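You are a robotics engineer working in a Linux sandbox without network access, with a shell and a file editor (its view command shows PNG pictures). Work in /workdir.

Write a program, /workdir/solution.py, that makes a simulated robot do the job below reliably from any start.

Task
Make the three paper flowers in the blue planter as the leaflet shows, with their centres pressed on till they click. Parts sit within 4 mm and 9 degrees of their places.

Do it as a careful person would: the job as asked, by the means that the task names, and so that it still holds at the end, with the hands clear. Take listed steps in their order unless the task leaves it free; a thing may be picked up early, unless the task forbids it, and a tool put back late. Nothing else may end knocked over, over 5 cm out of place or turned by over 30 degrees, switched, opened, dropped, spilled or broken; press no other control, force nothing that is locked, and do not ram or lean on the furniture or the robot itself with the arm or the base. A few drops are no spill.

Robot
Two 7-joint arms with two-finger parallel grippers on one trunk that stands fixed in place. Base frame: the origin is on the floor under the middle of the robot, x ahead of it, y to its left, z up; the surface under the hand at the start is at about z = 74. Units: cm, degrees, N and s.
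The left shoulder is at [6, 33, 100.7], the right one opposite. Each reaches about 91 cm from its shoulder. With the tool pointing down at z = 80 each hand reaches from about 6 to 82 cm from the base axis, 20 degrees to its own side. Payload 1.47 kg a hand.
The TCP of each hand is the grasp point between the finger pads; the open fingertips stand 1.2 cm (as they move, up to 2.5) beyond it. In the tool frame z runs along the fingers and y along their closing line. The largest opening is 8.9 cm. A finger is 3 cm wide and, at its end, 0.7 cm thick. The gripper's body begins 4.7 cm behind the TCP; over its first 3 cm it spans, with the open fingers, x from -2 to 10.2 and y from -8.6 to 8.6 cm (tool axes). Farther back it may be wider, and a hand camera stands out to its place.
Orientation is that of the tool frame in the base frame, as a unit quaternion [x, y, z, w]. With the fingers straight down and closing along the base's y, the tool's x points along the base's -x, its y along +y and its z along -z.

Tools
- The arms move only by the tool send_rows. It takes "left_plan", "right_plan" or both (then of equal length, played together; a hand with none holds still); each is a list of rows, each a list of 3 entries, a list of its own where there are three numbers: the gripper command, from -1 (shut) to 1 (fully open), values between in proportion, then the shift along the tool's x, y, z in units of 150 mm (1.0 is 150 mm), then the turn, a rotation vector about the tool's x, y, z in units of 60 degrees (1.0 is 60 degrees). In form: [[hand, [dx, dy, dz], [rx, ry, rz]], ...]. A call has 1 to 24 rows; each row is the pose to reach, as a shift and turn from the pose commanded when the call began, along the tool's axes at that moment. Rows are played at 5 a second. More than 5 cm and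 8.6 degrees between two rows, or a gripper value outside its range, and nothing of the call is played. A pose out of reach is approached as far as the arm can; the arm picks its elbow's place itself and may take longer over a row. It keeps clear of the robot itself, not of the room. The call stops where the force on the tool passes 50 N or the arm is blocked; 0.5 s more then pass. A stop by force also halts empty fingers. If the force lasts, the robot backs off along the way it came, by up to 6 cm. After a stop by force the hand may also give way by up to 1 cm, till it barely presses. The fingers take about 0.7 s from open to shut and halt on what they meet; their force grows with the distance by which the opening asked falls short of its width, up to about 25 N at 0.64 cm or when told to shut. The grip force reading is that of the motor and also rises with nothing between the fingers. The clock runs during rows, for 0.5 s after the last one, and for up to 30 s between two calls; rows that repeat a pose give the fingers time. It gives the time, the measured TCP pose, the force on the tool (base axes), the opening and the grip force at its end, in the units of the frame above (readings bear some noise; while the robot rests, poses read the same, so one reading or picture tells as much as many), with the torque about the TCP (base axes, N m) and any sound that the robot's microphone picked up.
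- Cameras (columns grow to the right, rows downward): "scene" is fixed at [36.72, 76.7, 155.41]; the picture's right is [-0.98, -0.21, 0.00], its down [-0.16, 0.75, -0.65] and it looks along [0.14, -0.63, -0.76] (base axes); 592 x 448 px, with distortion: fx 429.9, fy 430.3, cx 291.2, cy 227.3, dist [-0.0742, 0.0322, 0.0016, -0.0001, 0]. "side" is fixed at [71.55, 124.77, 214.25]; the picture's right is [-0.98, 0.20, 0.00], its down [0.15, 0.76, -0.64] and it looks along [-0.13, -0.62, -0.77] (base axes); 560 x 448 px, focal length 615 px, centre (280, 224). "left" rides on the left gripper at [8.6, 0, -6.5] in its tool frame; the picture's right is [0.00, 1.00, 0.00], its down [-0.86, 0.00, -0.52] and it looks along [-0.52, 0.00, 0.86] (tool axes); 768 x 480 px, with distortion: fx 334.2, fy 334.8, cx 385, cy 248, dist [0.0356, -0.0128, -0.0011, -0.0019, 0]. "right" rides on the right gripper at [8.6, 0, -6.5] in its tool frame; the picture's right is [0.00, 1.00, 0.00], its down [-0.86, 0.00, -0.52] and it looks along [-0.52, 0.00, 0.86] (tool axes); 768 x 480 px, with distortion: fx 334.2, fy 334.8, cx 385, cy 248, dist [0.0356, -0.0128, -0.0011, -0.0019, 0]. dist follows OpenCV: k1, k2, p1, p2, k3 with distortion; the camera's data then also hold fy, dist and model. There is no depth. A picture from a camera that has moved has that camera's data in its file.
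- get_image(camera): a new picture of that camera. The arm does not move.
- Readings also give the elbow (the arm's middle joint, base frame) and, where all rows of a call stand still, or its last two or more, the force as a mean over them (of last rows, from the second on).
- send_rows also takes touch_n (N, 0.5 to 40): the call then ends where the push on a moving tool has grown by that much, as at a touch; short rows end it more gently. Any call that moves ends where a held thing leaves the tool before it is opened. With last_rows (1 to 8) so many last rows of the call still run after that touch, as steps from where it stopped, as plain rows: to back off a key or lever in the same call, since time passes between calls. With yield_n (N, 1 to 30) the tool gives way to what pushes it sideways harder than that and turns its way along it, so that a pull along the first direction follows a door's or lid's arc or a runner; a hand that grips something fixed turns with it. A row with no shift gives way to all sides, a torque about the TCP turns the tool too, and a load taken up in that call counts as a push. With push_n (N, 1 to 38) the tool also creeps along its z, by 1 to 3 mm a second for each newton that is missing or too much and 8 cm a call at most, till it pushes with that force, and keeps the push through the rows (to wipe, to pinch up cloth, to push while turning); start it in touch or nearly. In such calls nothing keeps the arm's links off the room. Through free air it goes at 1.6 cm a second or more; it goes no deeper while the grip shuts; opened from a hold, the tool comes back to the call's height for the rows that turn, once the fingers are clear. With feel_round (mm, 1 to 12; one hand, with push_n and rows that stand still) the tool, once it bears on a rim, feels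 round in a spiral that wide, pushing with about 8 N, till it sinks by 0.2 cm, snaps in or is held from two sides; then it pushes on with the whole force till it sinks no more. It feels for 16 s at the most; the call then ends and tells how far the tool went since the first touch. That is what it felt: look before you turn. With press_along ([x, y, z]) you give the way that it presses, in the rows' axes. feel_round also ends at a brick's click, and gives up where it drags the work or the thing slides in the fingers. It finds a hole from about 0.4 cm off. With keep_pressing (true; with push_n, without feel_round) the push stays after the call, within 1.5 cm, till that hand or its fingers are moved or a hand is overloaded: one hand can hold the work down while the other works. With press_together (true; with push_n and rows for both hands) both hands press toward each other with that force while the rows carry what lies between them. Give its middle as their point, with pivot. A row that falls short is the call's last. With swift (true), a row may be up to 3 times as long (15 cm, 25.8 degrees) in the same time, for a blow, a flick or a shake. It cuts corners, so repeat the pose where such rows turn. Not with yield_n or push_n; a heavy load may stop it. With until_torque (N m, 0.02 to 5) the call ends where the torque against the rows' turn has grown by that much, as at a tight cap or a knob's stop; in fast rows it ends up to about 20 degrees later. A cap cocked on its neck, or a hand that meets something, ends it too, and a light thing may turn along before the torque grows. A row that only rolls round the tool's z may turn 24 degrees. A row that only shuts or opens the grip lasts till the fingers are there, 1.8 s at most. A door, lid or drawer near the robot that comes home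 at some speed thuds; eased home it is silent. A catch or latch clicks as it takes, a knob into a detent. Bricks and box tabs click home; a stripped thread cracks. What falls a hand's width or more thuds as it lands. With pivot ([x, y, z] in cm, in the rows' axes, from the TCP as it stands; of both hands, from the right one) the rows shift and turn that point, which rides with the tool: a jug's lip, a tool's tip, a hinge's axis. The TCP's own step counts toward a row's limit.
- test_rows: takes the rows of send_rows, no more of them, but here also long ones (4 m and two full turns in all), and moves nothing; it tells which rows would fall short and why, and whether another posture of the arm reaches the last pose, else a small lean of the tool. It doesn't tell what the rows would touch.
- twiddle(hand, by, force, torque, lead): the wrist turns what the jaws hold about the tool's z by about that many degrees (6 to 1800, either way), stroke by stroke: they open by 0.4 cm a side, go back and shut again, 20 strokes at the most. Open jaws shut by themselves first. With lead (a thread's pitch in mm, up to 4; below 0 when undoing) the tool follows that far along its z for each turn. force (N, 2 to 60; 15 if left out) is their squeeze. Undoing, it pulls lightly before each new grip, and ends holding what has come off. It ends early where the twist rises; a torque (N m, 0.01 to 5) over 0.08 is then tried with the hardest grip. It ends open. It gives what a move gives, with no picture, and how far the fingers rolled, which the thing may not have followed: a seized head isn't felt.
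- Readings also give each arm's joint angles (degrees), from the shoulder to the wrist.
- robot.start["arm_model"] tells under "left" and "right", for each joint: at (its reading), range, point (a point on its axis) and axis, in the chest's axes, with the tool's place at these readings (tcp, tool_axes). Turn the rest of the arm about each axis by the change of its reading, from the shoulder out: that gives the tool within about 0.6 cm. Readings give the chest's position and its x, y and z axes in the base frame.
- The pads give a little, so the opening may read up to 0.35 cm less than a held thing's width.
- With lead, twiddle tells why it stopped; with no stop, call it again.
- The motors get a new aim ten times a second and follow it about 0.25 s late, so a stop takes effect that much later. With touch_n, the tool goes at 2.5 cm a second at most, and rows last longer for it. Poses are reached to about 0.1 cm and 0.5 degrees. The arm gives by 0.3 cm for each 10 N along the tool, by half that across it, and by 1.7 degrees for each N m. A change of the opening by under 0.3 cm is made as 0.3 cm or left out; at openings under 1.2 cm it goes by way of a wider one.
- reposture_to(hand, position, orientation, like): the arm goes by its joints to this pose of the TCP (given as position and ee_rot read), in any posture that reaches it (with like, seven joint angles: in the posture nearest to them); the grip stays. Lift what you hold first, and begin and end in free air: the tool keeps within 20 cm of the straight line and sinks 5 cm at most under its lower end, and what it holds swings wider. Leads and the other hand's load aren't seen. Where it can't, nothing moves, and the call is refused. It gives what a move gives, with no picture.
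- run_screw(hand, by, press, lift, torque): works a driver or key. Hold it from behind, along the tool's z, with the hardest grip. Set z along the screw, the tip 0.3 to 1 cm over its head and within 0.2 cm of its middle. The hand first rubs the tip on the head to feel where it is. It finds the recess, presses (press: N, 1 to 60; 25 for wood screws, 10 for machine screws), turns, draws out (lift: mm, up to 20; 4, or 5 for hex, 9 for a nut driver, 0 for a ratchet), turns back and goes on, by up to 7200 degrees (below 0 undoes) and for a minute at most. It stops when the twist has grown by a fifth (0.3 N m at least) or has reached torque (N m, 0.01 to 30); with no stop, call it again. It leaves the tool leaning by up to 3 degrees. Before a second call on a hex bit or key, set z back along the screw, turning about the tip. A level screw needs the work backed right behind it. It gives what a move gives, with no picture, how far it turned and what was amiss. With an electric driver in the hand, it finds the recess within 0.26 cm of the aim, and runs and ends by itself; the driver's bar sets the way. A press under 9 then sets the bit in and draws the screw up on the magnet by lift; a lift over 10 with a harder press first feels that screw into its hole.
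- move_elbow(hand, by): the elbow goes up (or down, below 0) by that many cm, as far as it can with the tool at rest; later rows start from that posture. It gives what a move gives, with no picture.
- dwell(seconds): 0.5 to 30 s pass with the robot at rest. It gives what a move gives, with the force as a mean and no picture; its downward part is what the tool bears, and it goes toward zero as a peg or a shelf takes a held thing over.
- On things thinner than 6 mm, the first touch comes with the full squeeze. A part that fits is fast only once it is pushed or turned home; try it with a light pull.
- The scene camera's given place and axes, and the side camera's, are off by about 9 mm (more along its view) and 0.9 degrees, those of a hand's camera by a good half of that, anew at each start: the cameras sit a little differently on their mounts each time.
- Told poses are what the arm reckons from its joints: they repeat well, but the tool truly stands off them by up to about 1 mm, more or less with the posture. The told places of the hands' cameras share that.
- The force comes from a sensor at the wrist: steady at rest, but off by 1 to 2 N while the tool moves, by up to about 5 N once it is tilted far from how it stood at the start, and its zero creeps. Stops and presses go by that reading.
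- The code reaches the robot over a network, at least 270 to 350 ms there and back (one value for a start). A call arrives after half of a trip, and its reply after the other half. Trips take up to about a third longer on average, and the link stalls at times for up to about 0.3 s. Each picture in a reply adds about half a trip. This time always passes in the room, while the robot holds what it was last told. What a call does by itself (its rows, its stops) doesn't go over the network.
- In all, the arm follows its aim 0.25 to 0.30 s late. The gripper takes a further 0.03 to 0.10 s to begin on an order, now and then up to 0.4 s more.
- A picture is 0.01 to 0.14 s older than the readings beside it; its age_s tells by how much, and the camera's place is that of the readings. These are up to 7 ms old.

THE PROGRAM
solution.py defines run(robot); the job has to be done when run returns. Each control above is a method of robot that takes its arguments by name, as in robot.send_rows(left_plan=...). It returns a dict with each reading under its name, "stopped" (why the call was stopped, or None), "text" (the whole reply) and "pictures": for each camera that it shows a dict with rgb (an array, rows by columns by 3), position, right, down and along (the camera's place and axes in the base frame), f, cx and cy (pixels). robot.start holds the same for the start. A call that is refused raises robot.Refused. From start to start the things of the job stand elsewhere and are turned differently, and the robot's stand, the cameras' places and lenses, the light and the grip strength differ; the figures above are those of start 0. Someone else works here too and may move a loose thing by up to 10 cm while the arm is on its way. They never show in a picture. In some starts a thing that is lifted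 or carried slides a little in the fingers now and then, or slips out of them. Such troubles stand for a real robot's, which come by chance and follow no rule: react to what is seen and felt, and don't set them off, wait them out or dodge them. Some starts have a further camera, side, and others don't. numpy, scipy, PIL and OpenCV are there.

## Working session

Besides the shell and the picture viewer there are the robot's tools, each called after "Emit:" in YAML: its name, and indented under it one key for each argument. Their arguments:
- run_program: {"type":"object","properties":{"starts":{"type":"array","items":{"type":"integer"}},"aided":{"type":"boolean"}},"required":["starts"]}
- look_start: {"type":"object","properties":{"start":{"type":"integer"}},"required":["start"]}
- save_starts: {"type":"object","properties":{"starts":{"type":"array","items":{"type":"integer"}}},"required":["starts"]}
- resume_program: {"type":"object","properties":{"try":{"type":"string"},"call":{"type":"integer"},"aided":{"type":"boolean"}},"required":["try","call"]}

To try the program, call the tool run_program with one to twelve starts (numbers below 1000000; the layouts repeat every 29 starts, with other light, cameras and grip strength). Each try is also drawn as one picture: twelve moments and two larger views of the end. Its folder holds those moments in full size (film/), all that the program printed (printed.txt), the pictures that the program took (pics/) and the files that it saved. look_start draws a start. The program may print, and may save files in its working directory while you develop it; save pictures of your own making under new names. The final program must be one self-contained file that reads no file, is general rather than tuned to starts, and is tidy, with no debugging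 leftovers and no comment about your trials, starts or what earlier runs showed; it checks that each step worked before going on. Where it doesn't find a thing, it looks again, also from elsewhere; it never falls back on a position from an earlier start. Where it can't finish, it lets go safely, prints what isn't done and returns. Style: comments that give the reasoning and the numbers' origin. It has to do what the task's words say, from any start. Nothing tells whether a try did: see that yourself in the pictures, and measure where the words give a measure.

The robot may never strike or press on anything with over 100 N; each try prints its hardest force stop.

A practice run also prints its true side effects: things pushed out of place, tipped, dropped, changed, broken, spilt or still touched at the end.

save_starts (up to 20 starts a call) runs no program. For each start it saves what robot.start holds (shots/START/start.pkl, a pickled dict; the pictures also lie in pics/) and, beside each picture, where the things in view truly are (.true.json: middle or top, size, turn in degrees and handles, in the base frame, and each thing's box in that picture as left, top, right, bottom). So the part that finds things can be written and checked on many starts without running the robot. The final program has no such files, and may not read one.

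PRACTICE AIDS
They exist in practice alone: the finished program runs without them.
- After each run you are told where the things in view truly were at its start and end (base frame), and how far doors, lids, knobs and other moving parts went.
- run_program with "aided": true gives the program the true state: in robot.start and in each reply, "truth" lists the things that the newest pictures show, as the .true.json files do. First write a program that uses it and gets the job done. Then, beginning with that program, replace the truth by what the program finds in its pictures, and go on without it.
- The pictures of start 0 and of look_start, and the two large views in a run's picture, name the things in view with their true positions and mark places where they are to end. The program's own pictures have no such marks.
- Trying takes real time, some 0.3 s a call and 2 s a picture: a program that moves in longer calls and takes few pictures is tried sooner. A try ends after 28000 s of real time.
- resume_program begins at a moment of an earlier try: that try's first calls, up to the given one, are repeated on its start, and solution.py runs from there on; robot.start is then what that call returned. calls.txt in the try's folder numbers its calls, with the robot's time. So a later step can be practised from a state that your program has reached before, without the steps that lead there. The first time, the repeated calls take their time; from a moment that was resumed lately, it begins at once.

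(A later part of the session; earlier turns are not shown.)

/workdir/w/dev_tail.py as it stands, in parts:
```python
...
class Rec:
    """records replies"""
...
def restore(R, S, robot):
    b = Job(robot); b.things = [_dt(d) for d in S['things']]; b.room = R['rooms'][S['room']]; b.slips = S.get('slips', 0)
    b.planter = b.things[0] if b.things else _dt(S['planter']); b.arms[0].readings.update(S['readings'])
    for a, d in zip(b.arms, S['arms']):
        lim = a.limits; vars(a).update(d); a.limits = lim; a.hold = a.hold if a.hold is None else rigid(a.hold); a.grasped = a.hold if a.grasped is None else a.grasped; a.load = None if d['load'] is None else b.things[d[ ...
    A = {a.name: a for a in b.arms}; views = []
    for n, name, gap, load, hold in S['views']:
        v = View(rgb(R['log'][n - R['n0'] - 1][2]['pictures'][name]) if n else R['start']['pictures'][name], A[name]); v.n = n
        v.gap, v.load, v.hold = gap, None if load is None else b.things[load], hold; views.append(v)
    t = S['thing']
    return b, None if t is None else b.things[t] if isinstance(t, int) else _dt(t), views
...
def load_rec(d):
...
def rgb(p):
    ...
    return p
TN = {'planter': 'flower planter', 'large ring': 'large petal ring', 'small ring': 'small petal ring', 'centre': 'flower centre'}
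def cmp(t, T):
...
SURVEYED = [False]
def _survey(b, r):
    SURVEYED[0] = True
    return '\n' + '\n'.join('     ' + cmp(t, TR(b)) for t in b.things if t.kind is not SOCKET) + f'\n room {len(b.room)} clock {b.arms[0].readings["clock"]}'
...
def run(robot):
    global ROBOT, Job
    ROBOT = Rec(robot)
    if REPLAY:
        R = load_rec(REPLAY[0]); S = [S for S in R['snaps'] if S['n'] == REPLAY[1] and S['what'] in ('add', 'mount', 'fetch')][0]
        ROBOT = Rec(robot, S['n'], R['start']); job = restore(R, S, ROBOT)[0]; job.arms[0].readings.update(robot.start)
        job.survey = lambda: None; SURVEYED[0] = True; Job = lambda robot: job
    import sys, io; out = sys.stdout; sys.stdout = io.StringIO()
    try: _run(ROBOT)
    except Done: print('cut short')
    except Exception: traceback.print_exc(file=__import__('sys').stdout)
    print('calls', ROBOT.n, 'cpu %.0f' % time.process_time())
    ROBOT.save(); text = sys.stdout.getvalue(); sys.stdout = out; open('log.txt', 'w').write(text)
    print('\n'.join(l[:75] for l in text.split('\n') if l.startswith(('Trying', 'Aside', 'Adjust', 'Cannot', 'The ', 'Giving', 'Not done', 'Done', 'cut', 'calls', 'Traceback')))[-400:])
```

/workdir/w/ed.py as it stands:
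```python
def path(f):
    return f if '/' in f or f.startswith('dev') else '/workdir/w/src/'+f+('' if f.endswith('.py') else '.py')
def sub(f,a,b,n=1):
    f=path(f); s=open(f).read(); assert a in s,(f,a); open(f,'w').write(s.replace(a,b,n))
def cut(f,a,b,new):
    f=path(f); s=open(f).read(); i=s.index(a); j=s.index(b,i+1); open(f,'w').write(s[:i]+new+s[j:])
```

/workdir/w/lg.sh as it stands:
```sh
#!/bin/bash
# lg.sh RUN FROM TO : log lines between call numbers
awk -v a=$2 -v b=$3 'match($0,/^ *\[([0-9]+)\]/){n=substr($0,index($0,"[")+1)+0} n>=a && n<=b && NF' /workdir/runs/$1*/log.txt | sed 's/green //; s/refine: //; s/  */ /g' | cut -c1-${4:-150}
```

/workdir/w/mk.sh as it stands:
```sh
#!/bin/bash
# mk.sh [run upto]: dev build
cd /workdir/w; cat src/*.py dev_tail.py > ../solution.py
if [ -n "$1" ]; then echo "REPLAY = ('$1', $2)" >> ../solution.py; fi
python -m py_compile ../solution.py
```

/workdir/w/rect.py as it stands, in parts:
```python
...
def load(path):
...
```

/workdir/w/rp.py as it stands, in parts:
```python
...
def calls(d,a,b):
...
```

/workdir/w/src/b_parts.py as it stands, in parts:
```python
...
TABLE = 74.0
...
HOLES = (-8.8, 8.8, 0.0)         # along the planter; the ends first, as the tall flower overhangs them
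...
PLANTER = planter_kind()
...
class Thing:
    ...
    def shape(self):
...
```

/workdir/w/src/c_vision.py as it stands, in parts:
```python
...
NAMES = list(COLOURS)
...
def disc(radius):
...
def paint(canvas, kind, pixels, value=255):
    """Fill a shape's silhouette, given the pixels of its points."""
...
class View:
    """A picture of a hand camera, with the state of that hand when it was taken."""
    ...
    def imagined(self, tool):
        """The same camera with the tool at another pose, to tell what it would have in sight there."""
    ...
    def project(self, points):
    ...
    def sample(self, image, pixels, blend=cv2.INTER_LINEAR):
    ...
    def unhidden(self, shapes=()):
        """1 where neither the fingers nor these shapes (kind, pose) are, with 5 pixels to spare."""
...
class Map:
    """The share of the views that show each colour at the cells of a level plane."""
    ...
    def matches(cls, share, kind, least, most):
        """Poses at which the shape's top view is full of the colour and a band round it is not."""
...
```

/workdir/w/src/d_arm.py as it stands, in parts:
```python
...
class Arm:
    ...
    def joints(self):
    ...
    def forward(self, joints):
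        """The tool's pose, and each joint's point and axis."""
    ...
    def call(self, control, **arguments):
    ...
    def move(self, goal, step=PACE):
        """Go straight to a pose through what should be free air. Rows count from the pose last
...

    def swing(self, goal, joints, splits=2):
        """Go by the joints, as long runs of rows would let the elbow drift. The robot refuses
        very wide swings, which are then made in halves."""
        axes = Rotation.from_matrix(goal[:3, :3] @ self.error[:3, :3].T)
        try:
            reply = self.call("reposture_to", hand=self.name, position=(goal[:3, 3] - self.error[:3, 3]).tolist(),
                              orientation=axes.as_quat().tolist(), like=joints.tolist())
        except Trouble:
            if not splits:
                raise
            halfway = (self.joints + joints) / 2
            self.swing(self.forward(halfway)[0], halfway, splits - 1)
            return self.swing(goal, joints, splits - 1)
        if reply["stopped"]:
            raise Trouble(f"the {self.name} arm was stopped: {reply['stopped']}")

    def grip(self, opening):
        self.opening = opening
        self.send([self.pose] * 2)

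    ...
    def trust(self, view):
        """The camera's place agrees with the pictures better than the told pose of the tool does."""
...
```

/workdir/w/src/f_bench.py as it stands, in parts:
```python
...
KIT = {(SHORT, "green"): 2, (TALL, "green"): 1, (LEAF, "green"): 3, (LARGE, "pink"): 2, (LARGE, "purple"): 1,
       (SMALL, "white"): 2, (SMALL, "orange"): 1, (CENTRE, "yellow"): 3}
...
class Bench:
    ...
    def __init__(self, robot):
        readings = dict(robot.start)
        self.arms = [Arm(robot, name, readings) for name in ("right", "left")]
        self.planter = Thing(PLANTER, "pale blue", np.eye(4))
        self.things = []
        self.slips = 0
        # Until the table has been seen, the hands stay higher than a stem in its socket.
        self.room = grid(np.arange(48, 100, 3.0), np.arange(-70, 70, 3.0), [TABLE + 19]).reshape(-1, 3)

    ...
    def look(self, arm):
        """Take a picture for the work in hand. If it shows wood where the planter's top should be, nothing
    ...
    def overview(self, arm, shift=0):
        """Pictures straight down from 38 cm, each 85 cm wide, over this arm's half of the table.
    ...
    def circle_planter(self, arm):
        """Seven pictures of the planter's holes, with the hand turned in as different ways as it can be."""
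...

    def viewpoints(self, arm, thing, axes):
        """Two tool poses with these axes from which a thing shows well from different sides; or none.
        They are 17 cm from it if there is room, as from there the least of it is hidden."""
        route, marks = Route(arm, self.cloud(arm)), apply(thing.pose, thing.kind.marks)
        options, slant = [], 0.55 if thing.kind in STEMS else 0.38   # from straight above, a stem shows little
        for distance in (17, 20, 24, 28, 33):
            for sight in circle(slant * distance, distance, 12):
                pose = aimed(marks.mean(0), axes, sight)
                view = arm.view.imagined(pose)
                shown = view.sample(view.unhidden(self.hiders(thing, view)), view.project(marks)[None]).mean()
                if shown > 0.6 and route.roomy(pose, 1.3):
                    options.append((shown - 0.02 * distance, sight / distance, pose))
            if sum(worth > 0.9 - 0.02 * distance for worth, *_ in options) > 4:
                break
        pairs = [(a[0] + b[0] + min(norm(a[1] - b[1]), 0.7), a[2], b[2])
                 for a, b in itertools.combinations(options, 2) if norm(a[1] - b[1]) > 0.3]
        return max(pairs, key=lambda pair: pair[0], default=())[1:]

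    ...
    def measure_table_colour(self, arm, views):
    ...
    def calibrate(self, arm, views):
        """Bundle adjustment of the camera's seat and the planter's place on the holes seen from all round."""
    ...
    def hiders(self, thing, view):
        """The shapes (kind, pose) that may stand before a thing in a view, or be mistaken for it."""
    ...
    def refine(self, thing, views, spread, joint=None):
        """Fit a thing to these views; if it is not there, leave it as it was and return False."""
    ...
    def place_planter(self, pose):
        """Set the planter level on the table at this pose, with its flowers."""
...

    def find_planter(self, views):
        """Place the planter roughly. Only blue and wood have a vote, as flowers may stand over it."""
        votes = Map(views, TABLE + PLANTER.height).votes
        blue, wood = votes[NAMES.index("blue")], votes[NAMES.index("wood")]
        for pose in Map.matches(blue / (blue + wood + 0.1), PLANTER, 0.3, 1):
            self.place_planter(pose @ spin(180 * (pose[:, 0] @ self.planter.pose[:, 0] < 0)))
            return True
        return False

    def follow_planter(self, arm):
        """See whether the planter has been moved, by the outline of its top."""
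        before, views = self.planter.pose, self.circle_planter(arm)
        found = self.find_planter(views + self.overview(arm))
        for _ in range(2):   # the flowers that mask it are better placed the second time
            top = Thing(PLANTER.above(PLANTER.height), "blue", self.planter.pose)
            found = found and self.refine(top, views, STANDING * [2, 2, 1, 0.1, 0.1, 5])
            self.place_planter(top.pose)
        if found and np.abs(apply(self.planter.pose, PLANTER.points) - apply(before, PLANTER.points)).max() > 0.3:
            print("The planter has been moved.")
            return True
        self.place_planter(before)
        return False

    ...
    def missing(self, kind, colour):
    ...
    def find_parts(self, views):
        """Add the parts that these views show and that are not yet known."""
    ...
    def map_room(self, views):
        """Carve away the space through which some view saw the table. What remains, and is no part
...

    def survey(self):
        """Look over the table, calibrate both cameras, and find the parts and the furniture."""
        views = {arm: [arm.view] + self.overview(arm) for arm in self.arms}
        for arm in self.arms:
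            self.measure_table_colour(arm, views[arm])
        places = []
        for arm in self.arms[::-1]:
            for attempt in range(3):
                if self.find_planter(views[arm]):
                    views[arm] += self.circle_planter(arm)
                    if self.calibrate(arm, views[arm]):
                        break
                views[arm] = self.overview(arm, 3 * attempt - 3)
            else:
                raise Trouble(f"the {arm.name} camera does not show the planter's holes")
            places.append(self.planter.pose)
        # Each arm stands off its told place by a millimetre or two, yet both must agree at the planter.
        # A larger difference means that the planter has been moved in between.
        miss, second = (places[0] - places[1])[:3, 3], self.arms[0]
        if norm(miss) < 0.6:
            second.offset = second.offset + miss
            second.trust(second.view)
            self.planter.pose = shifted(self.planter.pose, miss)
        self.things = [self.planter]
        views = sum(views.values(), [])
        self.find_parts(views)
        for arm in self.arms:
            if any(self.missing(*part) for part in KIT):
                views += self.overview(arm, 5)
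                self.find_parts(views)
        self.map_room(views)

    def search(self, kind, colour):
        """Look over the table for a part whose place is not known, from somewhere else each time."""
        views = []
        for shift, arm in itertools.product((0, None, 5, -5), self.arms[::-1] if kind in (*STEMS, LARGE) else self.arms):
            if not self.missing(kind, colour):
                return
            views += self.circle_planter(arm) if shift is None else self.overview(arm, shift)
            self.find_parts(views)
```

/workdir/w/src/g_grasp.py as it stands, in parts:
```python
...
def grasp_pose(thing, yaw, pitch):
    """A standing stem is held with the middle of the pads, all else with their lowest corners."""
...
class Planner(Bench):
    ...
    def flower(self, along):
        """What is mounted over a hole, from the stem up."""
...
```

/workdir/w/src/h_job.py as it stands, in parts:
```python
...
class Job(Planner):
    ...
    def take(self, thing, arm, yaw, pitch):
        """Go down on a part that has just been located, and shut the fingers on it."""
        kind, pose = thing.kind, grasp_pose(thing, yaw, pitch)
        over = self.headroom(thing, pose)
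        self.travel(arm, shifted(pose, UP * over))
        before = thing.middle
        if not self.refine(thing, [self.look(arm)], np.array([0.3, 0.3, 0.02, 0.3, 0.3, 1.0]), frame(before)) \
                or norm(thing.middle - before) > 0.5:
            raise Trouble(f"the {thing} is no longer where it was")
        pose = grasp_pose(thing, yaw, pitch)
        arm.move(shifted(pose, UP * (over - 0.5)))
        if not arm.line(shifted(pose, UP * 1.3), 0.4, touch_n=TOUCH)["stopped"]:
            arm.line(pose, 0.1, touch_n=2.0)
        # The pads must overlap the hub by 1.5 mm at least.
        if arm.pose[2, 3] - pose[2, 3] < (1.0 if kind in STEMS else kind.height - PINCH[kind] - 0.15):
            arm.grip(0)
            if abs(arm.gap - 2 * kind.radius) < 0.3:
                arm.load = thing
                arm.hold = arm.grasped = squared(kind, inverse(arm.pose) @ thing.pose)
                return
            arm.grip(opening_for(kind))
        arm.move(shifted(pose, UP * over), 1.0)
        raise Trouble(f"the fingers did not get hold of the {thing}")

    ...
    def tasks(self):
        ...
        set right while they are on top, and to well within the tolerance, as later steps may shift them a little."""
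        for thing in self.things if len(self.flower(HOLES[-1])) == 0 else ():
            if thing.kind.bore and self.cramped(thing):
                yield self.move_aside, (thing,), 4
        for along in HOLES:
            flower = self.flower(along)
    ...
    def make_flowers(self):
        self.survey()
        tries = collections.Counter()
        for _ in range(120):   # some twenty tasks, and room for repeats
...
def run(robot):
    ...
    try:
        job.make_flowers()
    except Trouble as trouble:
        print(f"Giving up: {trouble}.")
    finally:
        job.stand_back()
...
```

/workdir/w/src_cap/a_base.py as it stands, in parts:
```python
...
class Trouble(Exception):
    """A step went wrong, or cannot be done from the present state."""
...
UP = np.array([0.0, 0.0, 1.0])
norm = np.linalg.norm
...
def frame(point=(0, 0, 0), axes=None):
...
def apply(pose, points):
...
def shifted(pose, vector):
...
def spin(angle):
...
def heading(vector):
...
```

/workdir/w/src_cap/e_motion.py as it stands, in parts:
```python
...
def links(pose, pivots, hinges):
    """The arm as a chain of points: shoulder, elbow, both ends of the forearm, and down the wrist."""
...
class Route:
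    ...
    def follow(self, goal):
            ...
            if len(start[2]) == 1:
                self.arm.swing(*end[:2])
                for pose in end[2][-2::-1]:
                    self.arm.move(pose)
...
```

```bash
cd /workdir/w; cat rp.py | head -40; ./lg.sh 060_start80 690 724 140 | head -24; ls ../runs/060_start80/pics | tail -5; python - <<'E'
import pickle,numpy as np
R=pickle.load(open('/workdir/runs/060_start80/rec.pkl','rb'))
for i in range(724,733):
    n,k,r=R['log'][i-1]; print(i,n,r['right_position'],r['right_finger_gap'],r['right_joint angles'])
R=pickle.load(open('/workdir/runs/060_start81/rec.pkl','rb'))
for i in range(41,47):
    n,k,r=R['log'][i-1]; print(i,n,k.get('hand'),np.round(k.get('position',0)),np.round(k.get('like',0)),r['right_position'],r['right_joint angles'],r['right_elbow'])
print(R['start']['arm_model']['right']['range'], R['start']['chest position'])
E
```

```text
# offline replay: python rp.py RUN [upto] ; leaves JOB, ROBOT
import sys; sys.path.insert(0,"/workdir/w")
exec(''.join(open(f).read() for f in sorted(__import__('glob').glob('/workdir/w/src/*.py')))+open('/workdir/w/dev_tail.py').read())
from montage import montage
def show(p,pose,z=3):
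    im=np.exp(p.tones+p.view.arm.table_colour)[...,:3]; g=im[...,2]; im=np.stack([im[...,1]*g,g,im[...,0]*g],-1)-4
    im=255*(np.clip(im,0,255)/255)**0.7*(0.45+0.55*p.weight[...,None])
    im=cv2.resize(im.astype(np.uint8),None,fx=z,fy=z,interpolation=cv2.INTER_CUBIC)
    for a,c in((p.seen,(255,255,0)),(p.draw(pose),(0,0,255))):
        m=(cv2.resize(a,None,fx=z,fy=z,interpolation=cv2.INTER_LINEAR)>0.5).astype(np.uint8)
        cv2.drawContours(im,cv2.findContours(m,cv2.RETR_LIST,cv2.CHAIN_APPROX_NONE)[0],-1,c,1)
    return im
def state(d,n,what='refine',k=0):
    global ROBOT
    R=load_rec(d) if isinstance(d,str) else d; S=[S for S in R['snaps'] if S['n']==n and S['what']==what][k]; ROBOT=Rec(None,n,R['start']); SURVEYED[0]=True
    return (*restore(R,S,ROBOT),S['more'])
def calls(d,a,b):
    R=load_rec(d)
    for i,(n,kw,r) in [(i,x) for i,x in enumerate(R['log'],1+R.get('n0',0)) if a<=i<=b]:
        h=kw.get('hand') or kw.get('camera') or ('left' if 'left_plan' in kw else 'right')
        o={k:(np.round(v,1).tolist() if not isinstance(v,str) else v) for k,v in kw.items() if not k.endswith('_plan') and k!='hand'}
        if isinstance(r,str): print(i,n,h,o,'REFUSED',r[:300])
        elif n=='get_image': print(i,n,os.path.basename(r['pictures'][h]['file']))
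        else: print(i,n,h,len(kw.get(h+'_plan',[])),{k:v for k,v in o.items() if k not in('position','orientation')},r[h+'_position'],'J',np.round(r[h+'_joint angles']).astype(int).tolist(),'F',r[h+'_force'],'gap',r[h+'_finger_gap'],(r['stopped'] or '')[:18],r.get('heard',''))
def room_pic(job,f):
    im=np.full((400,800,3),255,np.uint8); P=lambda p:(int(400-p[1]*5),int(400-(p[0]-25)*5))
    for p in job.room[np.argsort(job.room[:,2])]:
        h=min(1,(p[2]-74)/30); cv2.circle(im,P(p),4,(int(255*(1-h)),180-int(180*h),int(255*h)),-1)
    for t in job.things:
        for p in t.cloud: cv2.circle(im,P(p),1,(0,120,0),-1)
    cv2.imwrite(f,im); return im
def fits(run,ns,f='a.png',z=3,redo=True):
    R=load_rec(run); ims=[]
    for n in ns:
        job,t,v,m=state(R,n)
        if redo: job.refine(t,v,m['spread'],m['joint'])
        ims+=[show(p,t.pose,z) for p in job.patches(t,v)]
    H=max(i.shape[0] for i in ims); W=max(i.shape[1] for i in ims); c=min(4,len(ims)); ims+= [ims[0]*0]*(-len(ims)%c)
    ims=[np.pad(i,((0,H-i.shape[0]),(0,W-i.shape[1]),(0,0))) for i in ims]
    cv2.imwrite(f,np.vstack([np.hstack(ims[i:i+c]) for i in range(0,len(ims),c)]))
[691] 1v FAILED yellow centre [ 29.61 -20.52 75.03] y129 t90 mf 1.00 | err [-0.16 -0.11 0.03] yaw 0 tilt 85
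Trying again: the yellow centre is no longer where it was.
[696] 2v pink large ring [48.62 8.7 85.67] y7 t0 mf 0.00 | err [-0.07 0.01 0.02] yaw -0 tilt 0
[696] 2v white small ring [48.58 8.68 86.96] y157 t0 mf 0.01 | err [-0.12 -0.02 0.11] yaw 0 tilt 0
[703] 2v leaf pair [48.64 8.62 80.43] y132 t1 mf 0.00 | err [-0.05 0.03 -0.07] yaw 0 tilt 0
[703] review: [[0.1, 0.0, 0.0], [-0.0, 0.0, 0.1], [-0.0, 0.1, -0.4], [0.1, 0.1, -0.2]]
[709] 2v pink large ring [50.89 -8.84 85.71] y52 t0 mf 0.00 | err [-0.11 -0.04 0.06] yaw 0 tilt 0
[709] 2v white small ring [50.78 -8.81 86.97] y96 t0 mf 0.03 | err [-0.12 -0.01 0.12] yaw 0 tilt 0
[713] 2v leaf pair [50.89 -8.8 80.5 ] y132 t1 mf 0.00 | err [-0.01 0.01 -0. ] yaw -0 tilt 0
[713] review: [[0.1, 0.0, 0.0], [0.0, 0.0, -0.4], [0.0, 0.0, 0.2], [0.1, 0.1, -1.1]]
[718] 2v purple large ring [49.76 -0.15 89.7 ] y-39 t0 mf 0.01 | err [-0.04 0.05 0.05] yaw -0 tilt 0
[718] 2v orange small ring [49.76 -0.17 90.93] y95 t0 mf 0.01 | err [-0.04 0.03 0.08] yaw 1 tilt 0
[724] 2v leaf pair [49.73 -0.15 80.36] y-48 t1 mf 0.00 | err [-0.07 -0.06 -0.14] yaw -0 tilt 0
[724] review: [[0.1, 0.0, 0.0], [-0.1, 0.0, -0.5], [-0.0, 0.1, -1.5], [0.1, 0.1, -2.7]]
[724] choose: yellow centre [ 30. -20.] cost 15.7 right (225, 32) False
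920_right.png
922_right.json
922_right.png
924_right.json
924_right.pngTraceback (most recent call last):
  File "<stdin>", line 4, in <module>
KeyError: 'right_position'
```

```bash
cd /workdir/w; grep -h REFUSED ../runs/0[3-6]*/log.txt | sed 's/reposture_to it found no way there; nothing moved//; s/  */ /g; s/\. / /g' | sort -u | wc -l;  grep REFUSED ../runs/032*/log.txt ../runs/036*/log.txt ../runs/049*/log.txt ../runs/059*/log.txt ../runs/060*/log.txt | sed 's/..\/runs\///; s/\/log.txt://; s/REFUSED reposture_to it found no way there; nothing moved//; s/  */ /g; s/\. / /g' | cut -c1-150; python - <<'E'
exec(open('rp.py').read())
calls('060_start81',41,46)
R=load_rec('060_start81'); print(R['start']['arm_model']['right']['range'], R['start']['chest position'])
job=Job(Rec(None,0,R['start'])) if (globals().__setitem__('ROBOT',Rec(None,0,R['start'])) or 1) else 0
a=job.arms[0]
for j in ([128,1,0,137,-36,88,151],[102,1,5,126,-24,89,154],[82,2,15,120,-19,90,156]):
    p,*h=a.forward(np.array(j,float)); print(p[:3,3],p[:3,2],links(p,*h).round(0).tolist())
calls('060_start80',729,732)
E
```

```text
75
032_start17 [185] [ 17 2 0 116 43 64 -101.] [ 11 12 -9 137 -96 18 125.]
032_start19 [185] [ 24 7 1 110 43 55 -90.] [ 27 -7 -4 153 -42 59 143.]
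032_start19 [225] [ -2 6 1 109 48 73 -108.] [ 70 47 -21 88 -49 9 78.]
032_start19 [707] [ 29 -9 1 134 -58 26 78.] [ 0 22 4 98 55 45 -92.]
032_start20 [232] [ 12 36 2 67 36 87 -106.] [ 11 18 -6 122 -39 62 136.]
032_start20 [298] [ 13 4 1 109 34 41 -58.] [ 72 23 -2 116 -51 50 122.]
032_start21 [596] [ 0 9 1 97 38 79 -102.] [ 56 42 -5 60 -35 85 102.]
032_start22 [130] [ -4 -44 -0 145 0 79 -4.] [ 35 0 8 135 -55 26 85.]
032_start23 [74] [ 39 1 -0 144 73 30 -115.] [ 49 28 -1 110 -64 30 102.]
032_start24 [178] [ 54 19 -1 79 -38 90 103.] [ -28 12 -10 129 25 73 -157.]
032_start24 [504] [ 17 -15 -1 139 39 28 -60.] [ 5 33 -4 105 -58 38 109.]
032_start26 [244] [ 31 8 1 112 40 37 -68.] [ 32 -5 -5 153 -101 17 123.]
032_start27 [239] [ 14 11 1 107 39 73 -115.] [ -3 9 -9 137 -88 18 116.]
032_start27 [351] [ 42 -3 -0 148 76 28 -116.] [ 46 -5 4 154 -94 20 123.]
032_start27 [384] [ 51 2 -0 106 -40 61 83.] [ 29 4 8 143 66 39 -124.]
032_start28 [575] [ 11 -7 -0 125 55 51 -93.] [ 54 4 3 120 -57 55 106.]
036_start33 [284] [ 14 15 1 98 39 72 -105.] [ 10 25 -11 120 -82 14 108.]
036_start39 [237] [ 19 -11 1 145 140 18 32.] [ 23 -0 -11 143 36 53 -135.]
036_start40 [582] [ 52 39 -2 47 -44 109 103.] [ -11 12 6 114 54 60 -111.]
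036_start40 [624] [ 30 1 -0 119 -52 30 72.] [ -2 33 3 78 48 54 -85.]
036_start45 [247] [ 14 21 1 89 35 87 -118.] [ 7 30 -6 104 -37 64 128.]
036_start53 [179] [ 53 19 -1 79 -37 89 102.] [ -27 11 -11 130 25 73 -158.]
036_start53 [446] [ 17 -16 -1 139 39 27 -59.] [ 5 33 -4 106 -58 37 109.]
036_start54 [213] [ 60 32 -1 54 -36 104 102.] [ -25 0 -2 148 87 25 -122.]
049_start58 [637] [ 45 35 -1 65 -26 103 130.] [ 7 41 4 63 36 82 -102.]
049_start60 [391] [ 7 -2 -0 154 69 48 -140.] [ 12 55 -1 55 -25 70 95.]
049_start61 [295] [ 15 21 1 93 38 78 -115.] [ -4 2 -10 146 -112 10 126.]
049_start61 [334] [ 50 8 -1 95 -36 61 72.] [ 12 11 -24 133 73 36 -117.]
049_start61 [515] [ 18 7 1 109 41 60 -94.] [ 21 30 -11 112 -64 21 100.]
049_start62 [274] [ 14 14 1 99 39 72 -105.] [ 10 25 -12 119 -81 13 108.]
049_start63 [75] [ 28 -7 -1 149 75 41 -124.] [ 59 31 -5 107 -73 36 116.]
049_start65 [222] [ 50 -4 0 150 -79 31 120.] [ 53 46 3 87 42 15 -58.]
049_start65 [376] [ 55 36 -2 54 -35 80 77.] [ 32 21 2 117 44 59 -130.]
049_start67 [216] [ 21 40 1 58 31 103 -122.] [ 14 17 -4 123 -45 56 131.]
049_start68 [285] [ 56 16 -1 91 -40 71 95.] [ 47 14 9 131 81 19 -110.]
049_start68 [614] [ 28 -14 -2 138 57 27 -80.] [ 42 50 -10 56 -38 82 105.]
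049_start69 [652] [ 52 35 -1 53 -44 108 105.] [ -12 12 7 114 54 60 -112.]
059_start70 [100] [ 36 39 2 77 48 91 -124.] [ 66 34 -12 102 -78 38 120.]
059_start70 [101] [ 36 39 2 77 48 91 -124.] [ 50 36 -5 90 -16 64 -1.]
059_start70 [296] [ 3 31 1 73 31 97 -123.] [ 7 50 -5 75 -38 64 114.]
059_start71 [333] [ 70 17 -1 126 -60 67 140.] [-63 5 67 121 71 19 -90.]
059_start72 [59] [ 24 11 -1 133 -74 12 91.] [ -4 -44 -0 145 -0 79 -4.]
059_start72 [441] [ 22 24 2 86 41 65 -92.] [ 33 31 -12 110 -60 28 105.]
059_start72 [568] [ 26 14 1 99 40 47 -72.] [ 49 15 -5 121 -53 46 113.]
059_start73 [96] [ 44 7 -1 138 -80 12 97.] [ -1 -44 -3 144 -2 80 -2.]
059_start73 [401] [ 45 -2 -0 111 -38 55 76.] [ 31 4 5 142 67 38 -125.]
059_start73 [662] [ 57 40 -1 49 -31 114 120.] [ -4 4 1 124 44 62 -118.]
059_start74 [255] [ 14 21 1 89 35 87 -118.] [ 7 29 -6 105 -38 63 129.]
059_start75 [187] [ 17 1 0 117 43 62 -100.] [ 11 13 -8 137 -96 18 125.]
059_start76 [596] [ 53 30 -1 65 -32 99 113.] [ -5 50 9 46 34 106 -114.]
059_start77 [178] [ 24 7 1 110 42 54 -89.] [ 26 -7 -4 153 -42 58 143.]
059_start77 [221] [ -2 7 1 107 47 76 -109.] [ 68 47 -18 88 -54 10 81.]
059_start77 [627] [ 31 -9 1 133 -58 29 80.] [ 0 24 4 99 57 43 -95.]
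060_start78 [177] [ 12 35 2 68 36 86 -106.] [ 9 17 -4 123 -40 62 136.]
060_start79 [565] [ -1 11 1 94 38 82 -105.] [ 56 41 -5 61 -35 84 103.]
060_start81 [44] [128 1 -0 137 -36 88 151.] [ 77 2 10 115 -13 90 157.]
060_start81 [44] [102 1 5 126 -24 89 154.] [ 77 2 10 115 -13 90 157.]
060_start81 [45] [102 1 5 126 -24 89 154.] [ 82 2 15 120 -19 90 156.]
060_start82 [181] [ 54 19 -1 79 -38 90 103.] [ -35 11 -2 130 24 72 -156.]
060_start82 [484] [ 17 -15 -1 139 41 28 -61.] [ 6 33 -5 106 -58 37 108.]
060_start84 [208] [ 45 42 -1 54 -28 108 127.] [ 44 62 9 48 26 88 -121.]
060_start85 [224] [ 14 13 1 105 38 75 -116.] [ -5 9 -7 138 -89 18 116.]
060_start86 [536] [ 8 3 0 122 56 58 -110.] [ 45 -6 7 125 -53 44 87.]
41 get_image 052_left.png
42 reposture_to left 0 {'like': [-4.4, -44.2, -0.0, 144.8, 0.0, 79.4, -4.4]} [31.97, 34.85, 102.04] J [-4, -44, 0, 145, 0, 79, -4] F [0.3, 0.3, 0.1] gap 8.88  
43 reposture_to right 0 {'like': [86.8, 1.8, -0.1, 116.0, -12.7, 89.7, 157.0]} [13.59, 2.42, 96.15] J [77, 2, 10, 115, -13, 90, 157] F [0.2, -0.1, -0.4] gap 8.88  
44 get_image 056_right.png
45 reposture_to right 0 {'like': [89.5, 1.6, 7.4, 120.7, -18.6, 89.8, 155.6]} [9.76, 0.94, 94.46] J [82, 2, 15, 120, -19, 90, 156] F [0.2, 0.1, 0.0] gap 8.88  
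46 reposture_to right 0 {'like': [-4.4, -44.2, -0.0, 144.8, 0.0, 79.4, -4.4]} [31.91, -34.96, 102.21] J [-4, -44, 0, 144, 0, 80, -4] F [0.1, -0.5, -0.3] gap 8.88  
[[-175.0, 175.0], [-116.0, 118.0], [-175.0, 175.0], [-3.0, 181.0], [-175.0, 175.0], [-95.0, 178.0], [-175.0, 175.0]] [0.01, 0.0, 100.7]
[ 1.66 -4.13 90.14] [ 0.82 -0.09 -0.57] [[6.0, -33.0, 101.0], [2.0, -28.0, 130.0], [-1.0, -24.0, 135.0], [-15.0, -6.0, 110.0], [-19.0, -2.0, 104.0], [-14.0, -2.0, 101.0]]
[ 6.57 -0.73 92.73] [ 0.54 -0.39 -0.74] [[6.0, -33.0, 101.0], [4.0, -27.0, 130.0], [3.0, -23.0, 136.0], [-5.0, 3.0, 115.0], [-7.0, 9.0, 111.0], [-4.0, 7.0, 107.0]]
[ 9.85  1.23 94.37] [ 0.38 -0.46 -0.81] [[6.0, -33.0, 101.0], [6.0, -27.0, 130.0], [5.0, -23.0, 136.0], [1.0, 6.0, 118.0], [0.0, 13.0, 115.0], [3.0, 10.0, 110.0]]
729 reposture_to right 0 {'like': [-1.4, -46.2, -0.6, 152.6, 11.7, 63.8, -51.1]} [35.54, -30.22, 99.95] J [-2, -46, -1, 153, 12, 63, -51] F [0.1, -0.1, -0.1] gap 3.2  
730 get_image 790_right.png
731 reposture_to right 0 {'like': [33.5, 6.4, -0.1, 137.7, -6.6, 67.6, -7.3]} [31.13, -19.23, 81.13] J [30, 6, 4, 138, -7, 67, -7] F [0.3, -0.4, 0.1] gap 3.2  
732 get_image 792_right.png
```

```bash
cd /workdir/w; cat > t_fp.py <<'E'
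exec(open('rp.py').read())
R=load_rec(sys.argv[1]); ROBOT=Rec(None,0,R['start']); job=Job(ROBOT)
ims=[]
for a in job.arms:
    vs=[a.view]
    for n,kw,r in R['log'][:26]:
        if n=='get_image' and kw['camera']==a.name and len(vs)<7:
            a.readings.update(r); vs.append(View(rgb(r['pictures'][a.name]),a))
    job.measure_table_colour(a,vs)
    votes=Map(vs,TABLE+4.7).votes; blue,wood=votes[NAMES.index('blue')],votes[NAMES.index('wood')]
    s=blue/(blue+wood+0.1); print(a.name,len(vs),[(p[:2,3].round(1),round(heading(p[:,0]))) for p in Map.matches(s,PLANTER,0.3,3)])
    ims.append(np.dstack([s,votes[NAMES.index('white')]/np.maximum(votes.sum(0),1),wood/np.maximum(votes.sum(0),1)])[::-1,::-1]*255)
    if a.name=='right': last=vs[-1].rgb[:,:,::-1]
top=np.hstack(ims).astype(np.uint8); last=cv2.resize(last,None,fx=0.7,fy=0.7)
cv2.imwrite('a.png',np.vstack([top,np.pad(last,((0,0),(0,top.shape[1]-last.shape[1]),(0,0)))]))
E
python t_fp.py 060_start81
```

```text
right 7 [(array([17., -6.]), 88), (array([59. , 12.6]), 83), (array([ 17. , -18.9]), 88)]
left 7 [(array([59.3, 14.4]), 83), (array([17. ,  6.3]), 93), (array([17. , 33.6]), 93)]
```

View /workdir/w/a.png

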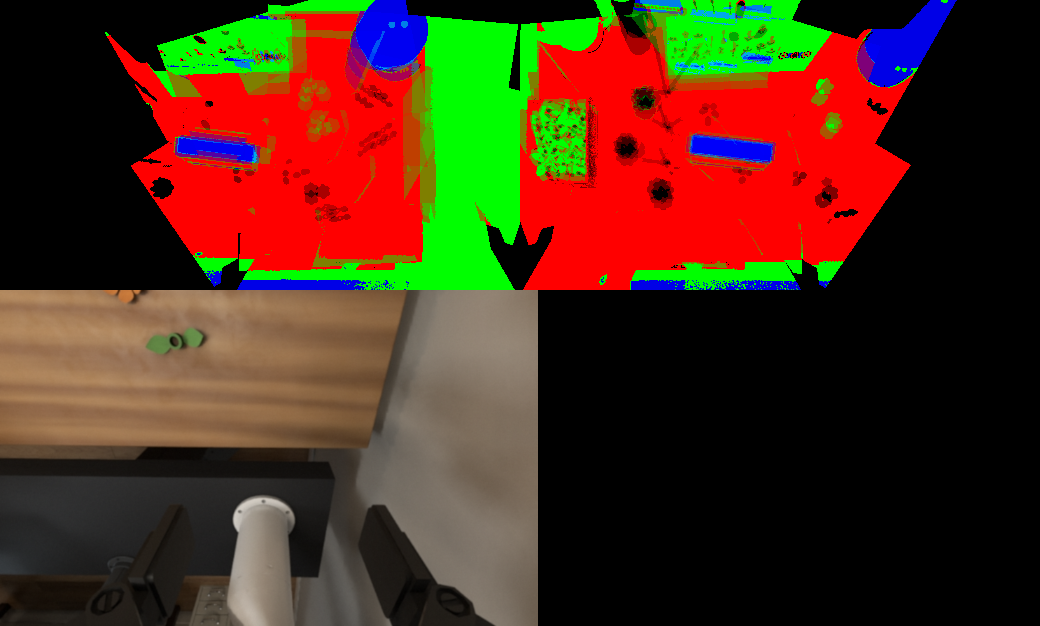

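```bash
cd /workdir/w; cat > t_fp2.py <<'E'
exec(open('rp.py').read())
def scores(share):
    kind=PLANTER; cls=Map
    size = int((kind.span + 2.0) / cls.CELL); S=[]
    for yaw in np.arange(0, 360 / kind.folds, 60 / kind.span):
        inside = np.zeros((2 * size + 1,) * 2, np.uint8)
        paint(inside, kind, apply(spin(yaw), kind.points)[:, 1::-1] / cls.CELL + size)
        band = cv2.dilate(inside, disc(1.8 / cls.CELL)) - cv2.dilate(inside, disc(0.3 / cls.CELL))
        S.append(cv2.filter2D(share, -1, inside / inside.sum() - band / band.sum()))
    return np.max(S,0)
rows=[]
for d in sorted(sum([glob.glob('/workdir/runs/'+p+'*') for p in sys.argv[1:]],[])):
    R=load_rec(d[14:]); ROBOT=Rec(None,0,R['start']); job=Job(ROBOT); V={}
    P=[u for u in R['start']['truth'] if u['name']=='flower planter'][0]['centre'][:2]
    for a in job.arms:
        vs=[a.view]
        for n,kw,r in R['log'][:26]:
            if n=='get_image' and kw['camera']==a.name and len(vs)<7:
                a.readings.update(r); vs.append(View(rgb(r['pictures'][a.name]),a))
        job.measure_table_colour(a,vs); V[a.name]=Map(vs,TABLE+4.7).votes
    V['both']=V['left']+V['right']; row=[]
    for k,votes in V.items():
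        blue,wood=votes[NAMES.index('blue')],votes[NAMES.index('wood')]
        s=scores(blue/(blue+wood+0.1)*(Map.XY[...,0]>25)); dist=norm(Map.XY-P,axis=-1)
        t=np.where(dist<14,s,0); c=np.unravel_index(t.argmax(),t.shape)
        row+=[t.max(),dist[c],s[dist>=14].max()]
    rows.append(row)
rows=np.array(rows); print(len(rows),'right/left/both: true, miss, false'); print(rows.min(0)); print(np.median(rows,0)); print(rows.max(0)); print((rows[:,0::3]-rows[:,2::3]).min(0))
E
python t_fp2.py 049 059 060
```

```text
30 right/left/both: true, miss, false
[0.71 0.   0.34 0.7  0.1  0.3  0.73 0.   0.32]
[0.86 0.39 0.41 0.85 0.42 0.53 0.85 0.32 0.41]
[0.93 1.81 0.54 0.93 1.42 0.69 0.93 0.91 0.5 ]
[0.22 0.07 0.26]
```

```bash
cd /workdir/w; sed -i "s/s=scores(blue\/(blue+wood+0.1)\*(Map.XY\[...,0\]>25))/s=scores(blue\/(blue+wood+0.1))*(Map.XY[...,0]>28)/; s/row+=\[t.max(),dist\[c\],s\[dist>=14\].max()\]/row+=[t.max(),dist[c],s[dist>=14].max()]; f=np.where(dist>=14,s,0); f.max()>0.55 and print(d[14:],k,Map.XY[np.unravel_index(f.argmax(),f.shape)],f.max().round(2))/" t_fp2.py; python t_fp2.py 049 059 060
```

```text
049_start59 left [ 85.7 -35.4] 0.63
049_start61 left [ 87.8 -42. ] 0.66
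049_start63 left [ 89.3 -46.2] 0.58
049_start65 left [ 96.2 -42.3] 0.56
049_start67 left [ 86.6 -33.9] 0.68
059_start70 left [ 90.2 -49.2] 0.66
059_start71 left [ 86.6 -37.8] 0.61
059_start72 left [ 89.9 -31.2] 0.63
059_start73 left [ 91.4 -42. ] 0.64
059_start76 left [ 92.  -49.5] 0.65
060_start80 left [ 86.  -43.8] 0.69
060_start85 left [ 87.5 -37.8] 0.65
060_start86 left [ 85.7 -39.9] 0.61
30 right/left/both: true, miss, false
[0.71 0.   0.34 0.7  0.1  0.3  0.73 0.   0.32]
[0.86 0.39 0.41 0.85 0.42 0.53 0.85 0.32 0.41]
[0.93 1.81 0.54 0.93 1.42 0.69 0.93 0.91 0.5 ]
[0.22 0.07 0.26]
```

```bash
cd /workdir/w; python - <<'E'
from ed import *
cut('f_bench','    def find_planter(self, views):','    def follow_planter','''    def find_planter(self, views):
        """Place the planter roughly. Only blue and wood have a vote, as flowers may stand over it. The robot's
        base and the tin are bluish too, so it must be well on the table and, once known, not far from where it was."""
        votes = Map(views, TABLE + PLANTER.height).votes
        blue, wood = votes[NAMES.index("blue")], votes[NAMES.index("wood")]
        for pose in Map.matches(blue / (blue + wood + 0.1), PLANTER, 0.3, 15):
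            if pose[0, 3] > 28 and not (self.things and norm((pose - self.planter.pose)[:3, 3]) > 20):
                self.place_planter(pose @ spin(180 * (pose[:, 0] @ self.planter.pose[:, 0] < 0)))
                return True
        return False

''')
cut('f_bench','    def survey(self):','    def search(','''    def survey(self):
        """Look over the table, calibrate both cameras, and find the parts and the furniture."""
        self.things, places = [], []
        views = [view for arm in self.arms for view in [arm.view] + self.overview(arm)]
        for arm in self.arms:
            self.measure_table_colour(arm, [view for view in views if view.arm is arm])
        if not self.find_planter(views):
            raise Trouble("the planter is not in sight")
        for arm in self.arms[::-1]:
            views += self.circle_planter(arm)
            if not self.calibrate(arm, [view for view in views if view.arm is arm]):
                raise Trouble(f"the {arm.name} camera does not show the planter's holes")
            places.append(self.planter.pose)
        # Each arm stands off its told place by a millimetre or two, yet both must agree at the planter.
        miss, second = (places[0] - places[1])[:3, 3], self.arms[0]
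        if norm(miss) > 0.7:
            raise Trouble("the planter has been moved")
        second.offset = second.offset + miss
        second.trust(second.view)
        self.planter.pose = places[0]
        self.things = [self.planter]
        self.find_parts(views)
        for arm in self.arms:
            if any(self.missing(*part) for part in KIT):
                views += self.overview(arm, 5)
                self.find_parts(views)
        self.map_room(views)
        self.surveyed = True

''')
sub('f_bench','''        self.slips = 0
''','''        self.surveyed = False
        self.slips = 0
''')
sub('h_job','''        for thing in self.things if len(self.flower(HOLES[-1])) == 0 else ():
''','''        if not self.surveyed:
            yield from ((self.survey, (shift,), 1) for shift in (0, 3, -3, 6))
            return
        for thing in self.things if len(self.flower(HOLES[-1])) == 0 else ():
''')
sub('f_bench','    def survey(self):','    def survey(self, shift):')
sub('f_bench','[arm.view] + self.overview(arm)]','[arm.view] + self.overview(arm, shift)]')
sub('f_bench','views += self.overview(arm, 5)\n                self.find_parts(views)\n        self.map','views += self.overview(arm, 5 - shift)\n                self.find_parts(views)\n        self.map')
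sub('h_job','''        self.survey()
        tries''','''        tries''')
sub('h_job','''        job.make_flowers()
    except Trouble as trouble:
        print(f"Giving up: {trouble}.")
    finally:''','''        job.make_flowers()
    finally:''')
# refusals
cut('d_arm','    def swing(','    def grip(','''    def swing(self, goal, joints, splits=2):
        """Go by the joints, as long runs of rows would let the elbow drift. The robot refuses
        very wide swings, which are then made in halves; False if it refuses these too."""
        axes = Rotation.from_matrix(goal[:3, :3] @ self.error[:3, :3].T)
        try:
            reply = self.call("reposture_to", hand=self.name, position=(goal[:3, 3] - self.error[:3, 3]).tolist(),
                              orientation=axes.as_quat().tolist(), like=joints.tolist())
        except Trouble:
            halfway = (self.joints + joints) / 2
            return splits > 0 and self.swing(self.forward(halfway)[0], halfway, splits - 1) \\
                and self.swing(goal, joints, splits - 1)
        if reply["stopped"]:
            raise Trouble(f"the {self.name} arm was stopped: {reply['stopped']}")
        return True

''')
sub('e_motion','''                self.arm.swing(*end[:2])
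''','''                if not self.arm.swing(*end[:2]):
                    return False
''')
# a part that the fingers hide
sub('f_bench','''                view = arm.view.imagined(pose)
                shown = view.sample(view.unhidden(self.hiders(thing, view)), view.project(marks)[None]).mean()
''','''                shown = self.shown(thing, arm.view.imagined(pose))
''')
sub('f_bench','''    def viewpoints(self''','''    def shown(self, thing, view):
        """The share of a thing that is in a view and hidden by nothing known."""
        pixels = view.project(apply(thing.pose, thing.kind.marks))
        return view.sample(view.unhidden(self.hiders(thing, view)), pixels[None]).mean()

    def viewpoints(self''')
cut('h_job','''        before = thing.middle
        if not self.refine(thing, [self.look''','''        pose = grasp_pose(thing, yaw, pitch)
        arm.move(shifted(pose, UP * (over - 0.5)))''','''        before, view = thing.middle, self.look(arm)
        if self.shown(thing, view) > 0.3:   # from over some grasps the fingers hide it
            found = self.refine(thing, [view], np.array([0.3, 0.3, 0.02, 0.3, 0.3, 1.0]), frame(before))
            if not found or norm(thing.middle - before) > 0.5:
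                raise Trouble(f"the {thing} is no longer where it was")
''')
sub('dev_tail.py',"job.survey = lambda: None; SURVEYED","SURVEYED")
sub('dev_tail.py',"b.slips = S.get('slips', 0)","b.slips = S.get('slips', 0); b.surveyed = True")
sub('dev_tail.py',"def _survey(b, r):","def _survey(b, r, *a):")
E
cat > t_sh.py <<'E'
exec(open('rp.py').read())
out=[]
for d in sorted(sum([glob.glob('/workdir/runs/'+p+'*') for p in sys.argv[1:]],[])):
    R=load_rec(d[14:])
    for S in R['snaps']:
        if S['what']=='refine' and len(S['views'])==1 and np.allclose(S['more']['spread'],[0.3,0.3,0.02,0.3,0.3,1.0]):
            ROBOT=Rec(None,S['n'],R['start']); job,t,v=restore(R,S,ROBOT); s=job.shown(t,v[0])
            if s<0.6: ok=job.refine(t,v,S['more']['spread'],S['more']['joint']); print(d[14:],S['n'],t,round(t.tilt),'shown %.2f'%s,ok,'%.2f'%t.misfit)
            out.append(s)
print(len(out),np.percentile(out,[0,5,25,50]))
E
python t_sh.py 060 059 049_start62 | tail -30
```

```text
060_start83 518 white small ring 0 shown 0.39 True 0.01
060_start83 555 white small ring 0 shown 0.28 True 0.02
060_start83 621 white small ring 1 shown 0.33 True 0.02
060_start83 654 orange small ring 1 shown 0.39 True 0.06
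060_start84 201 green leaf pair 1 shown 0.38 True 0.00
060_start84 244 green leaf pair 1 shown 0.50 True 0.00
060_start84 282 green leaf pair 1 shown 0.12 True 0.00
060_start84 323 pink large ring 1 shown 0.58 True 0.00
060_start84 365 pink large ring 0 shown 0.50 True 0.02
060_start84 399 purple large ring 0 shown 0.54 True 0.02
060_start84 433 white small ring 1 shown 0.33 True 0.02
060_start84 470 white small ring 0 shown 0.44 True 0.02
060_start84 506 orange small ring 1 shown 0.33 True 0.13
060_start84 638 orange small ring 1 shown 0.39 True 0.03
060_start85 287 green leaf pair 1 shown 0.38 True 0.00
060_start85 327 pink large ring 0 shown 0.50 True 0.04
060_start85 362 pink large ring 4 shown 0.54 True 0.01
060_start85 395 purple large ring 4 shown 0.54 True 0.04
060_start85 431 white small ring 0 shown 0.33 True 0.00
060_start85 463 white small ring 1 shown 0.44 True 0.00
060_start85 499 orange small ring 1 shown 0.39 True 0.04
060_start86 174 green leaf pair 1 shown 0.50 True 0.00
060_start86 254 green leaf pair 2 shown 0.50 True 0.00
060_start86 294 pink large ring 0 shown 0.58 True 0.02
060_start86 332 pink large ring 0 shown 0.50 True 0.03
060_start86 365 purple large ring 1 shown 0.50 True 0.04
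060_start86 401 white small ring 0 shown 0.33 True 0.00
060_start86 435 white small ring 0 shown 0.39 True 0.01
060_start86 494 orange small ring 1 shown 0.39 True 0.04
321 [0.   0.28 0.44 0.62]
```

```bash
cd /workdir/w; sed -i 's/if s<0.6: ok=\(.*\); print(\(.*\))$/ok=\1; (s<0.15 or not ok) and print(\2)/' t_sh.py; python t_sh.py 060 059 | tail -32
```

```text
059_start70 232 green leaf pair 1 shown 1.00 False 0.92
059_start71 223 green leaf pair 1 shown 0.75 False 0.87
059_start75 232 green leaf pair 2 shown 0.12 True 0.00
059_start78 169 green leaf pair 1 shown 1.00 False 0.92
060_start79 216 green leaf pair 2 shown 0.12 True 0.00
060_start80 691 yellow centre 90 shown 0.00 False 1.00
060_start80 732 yellow centre 90 shown 0.00 False 1.00
060_start80 774 yellow centre 90 shown 0.00 False 1.00
060_start80 819 yellow centre 90 shown 0.00 False 1.00
060_start80 826 yellow centre 90 shown 0.00 False 1.00
060_start80 833 yellow centre 90 shown 0.00 False 1.00
060_start80 840 yellow centre 90 shown 0.00 False 1.00
060_start80 847 yellow centre 90 shown 0.00 False 1.00
060_start80 854 yellow centre 90 shown 0.00 False 1.00
060_start80 861 yellow centre 90 shown 0.00 False 1.00
060_start84 282 green leaf pair 1 shown 0.12 True 0.00
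302 [0.   0.25 0.44 0.62]
```

```bash
cd /workdir/w; python - <<'E'
from ed import *
cut('h_job','''        if self.shown(thing, view) > 0.3:''','''        pose = grasp_pose(thing, yaw, pitch)
        arm.move(shifted(pose, UP * (over - 0.5)))''','''        found = self.refine(thing, [view], np.array([0.3, 0.3, 0.02, 0.3, 0.3, 1.0]), frame(before))
        hidden = self.shown(thing, view) < 0.1   # by the fingers, as it is from over some grasps
        if not (found or hidden) or norm(thing.middle - before) > 0.5:
            raise Trouble(f"the {thing} is no longer where it was")
''')
E
./mk.sh 060_start80 724; python - <<'E'
import pickle
R=pickle.load(open('/workdir/runs/060_start80/rec.pkl','rb'))
print([(S['n'],S['what']) for S in R['snaps'] if S['what'] in('add','fetch') and S['n']>600])
E
tail -3 ../runs/060_start80/calls.txt; sed -n 722,726p ../runs/060_start80/calls.txt
```

```text
[(602, 'add'), (607, 'fetch'), (636, 'add'), (640, 'fetch'), (656, 'add'), (684, 'fetch'), (724, 'add'), (724, 'fetch'), (732, 'add'), (737, 'fetch'), (766, 'add'), (766, 'fetch'), (774, 'add'), (781, 'fetch'), (810, 'add'), (810, 'fetch'), (819, 'add'), (819, 'fetch'), (826, 'add'), (826, 'fetch'), (833, 'add'), (833, 'fetch'), (840, 'add'), (840, 'fetch'), (847, 'add'), (847, 'fetch'), (854, 'add'), (854, 'fetch')]
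860 1755.0 s reposture_to
861 1755.3 s get_image
862 1757.9 s reposture_to
722 1520.6 s send_rows
723 1523.5 s reposture_to
724 1523.8 s get_image
725 1526.8 s send_rows
726 1530.1 s reposture_to
```

Emit:
resume_program:
  try: "060_start80"
  call: 724
  aided: true

```text
start 80: the program ran to its end; ended at 2029 s after 256 calls; force stops 0; side effects: none; picture: runs/061_start80/film.png
truly, at the start (base frame, cm): flower planter middle [49.8, -0.1, 76.3], turned -83.0 degrees; short stem middle [49.9, 18.5, 81.6], turned 90.0 degrees; leaf pair middle [60.5, -38.5, 75.5], turned 172.0 degrees; large petal ring middle [41.3, 19.9, 74.7], turned 147.0 degrees; small petal ring middle [60.5, -30.5, 75.4], turned 90.0 degrees; tall stem middle [71.1, 18.5, 83.6], turned 90.0 degrees; leaf pair middle [86.9, -29.5, 74.7], turned 144.0 degrees; large petal ring middle [71.1, 29.5, 75.5], turned 90.0 degrees; small petal ring middle [36.5, -25.3, 74.6], turned 44.0 degrees; short stem middle [60.5, 18.5, 81.6], turned 90.0 degrees; leaf pair middle [81.3, -38.4, 74.7], turned 23.0 degrees; large petal ring middle [61.0, 26.0, 75.5], turned 20.0 degrees; small petal ring middle [69.7, -28.2, 75.4], turned 80.0 degrees; flower centre middle [60.3, -5.9, 74.8], turned 60.0 degrees; flower centre middle [45.8, -22.4, 75.6], turned 48.0 degrees; flower centre middle [65.6, -2.4, 74.8], turned 157.0 degrees
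truly, at the end (base frame, cm): flower planter middle [49.8, -0.1, 76.3], turned -83.0 degrees; short stem middle [48.7, 8.6, 82.0], turned 107.0 degrees; leaf pair middle [48.7, 8.6, 81.2], turned 132.0 degrees; large petal ring middle [48.7, 8.7, 86.4], turned 142.0 degrees; small petal ring middle [48.7, 8.7, 87.5], turned -143.0 degrees; tall stem middle [49.8, -0.1, 84.0], turned 67.0 degrees; leaf pair middle [49.9, -0.1, 81.2], turned -48.0 degrees; large petal ring middle [49.9, -0.1, 90.4], turned 51.0 degrees; small petal ring middle [49.8, -0.2, 91.5], turned 94.0 degrees; short stem middle [50.9, -8.8, 82.0], turned 49.0 degrees; leaf pair middle [51.0, -8.8, 81.2], turned 132.0 degrees; large petal ring middle [51.0, -8.8, 86.4], turned 52.0 degrees; small petal ring middle [50.9, -8.8, 87.5], turned 156.0 degrees; flower centre middle [50.9, -8.8, 88.9], turned 39.0 degrees; flower centre middle [48.7, 8.6, 88.9], turned 3.0 degrees; flower centre middle [49.8, -0.1, 92.9], turned -145.0 degrees
Done: the three flowers are made.
calls 980 cpu 47
```

```bash
cd /workdir/w; ./mk.sh; rm -rf src_bak8; cp -r src src_bak8
```

```text
(no output)
```

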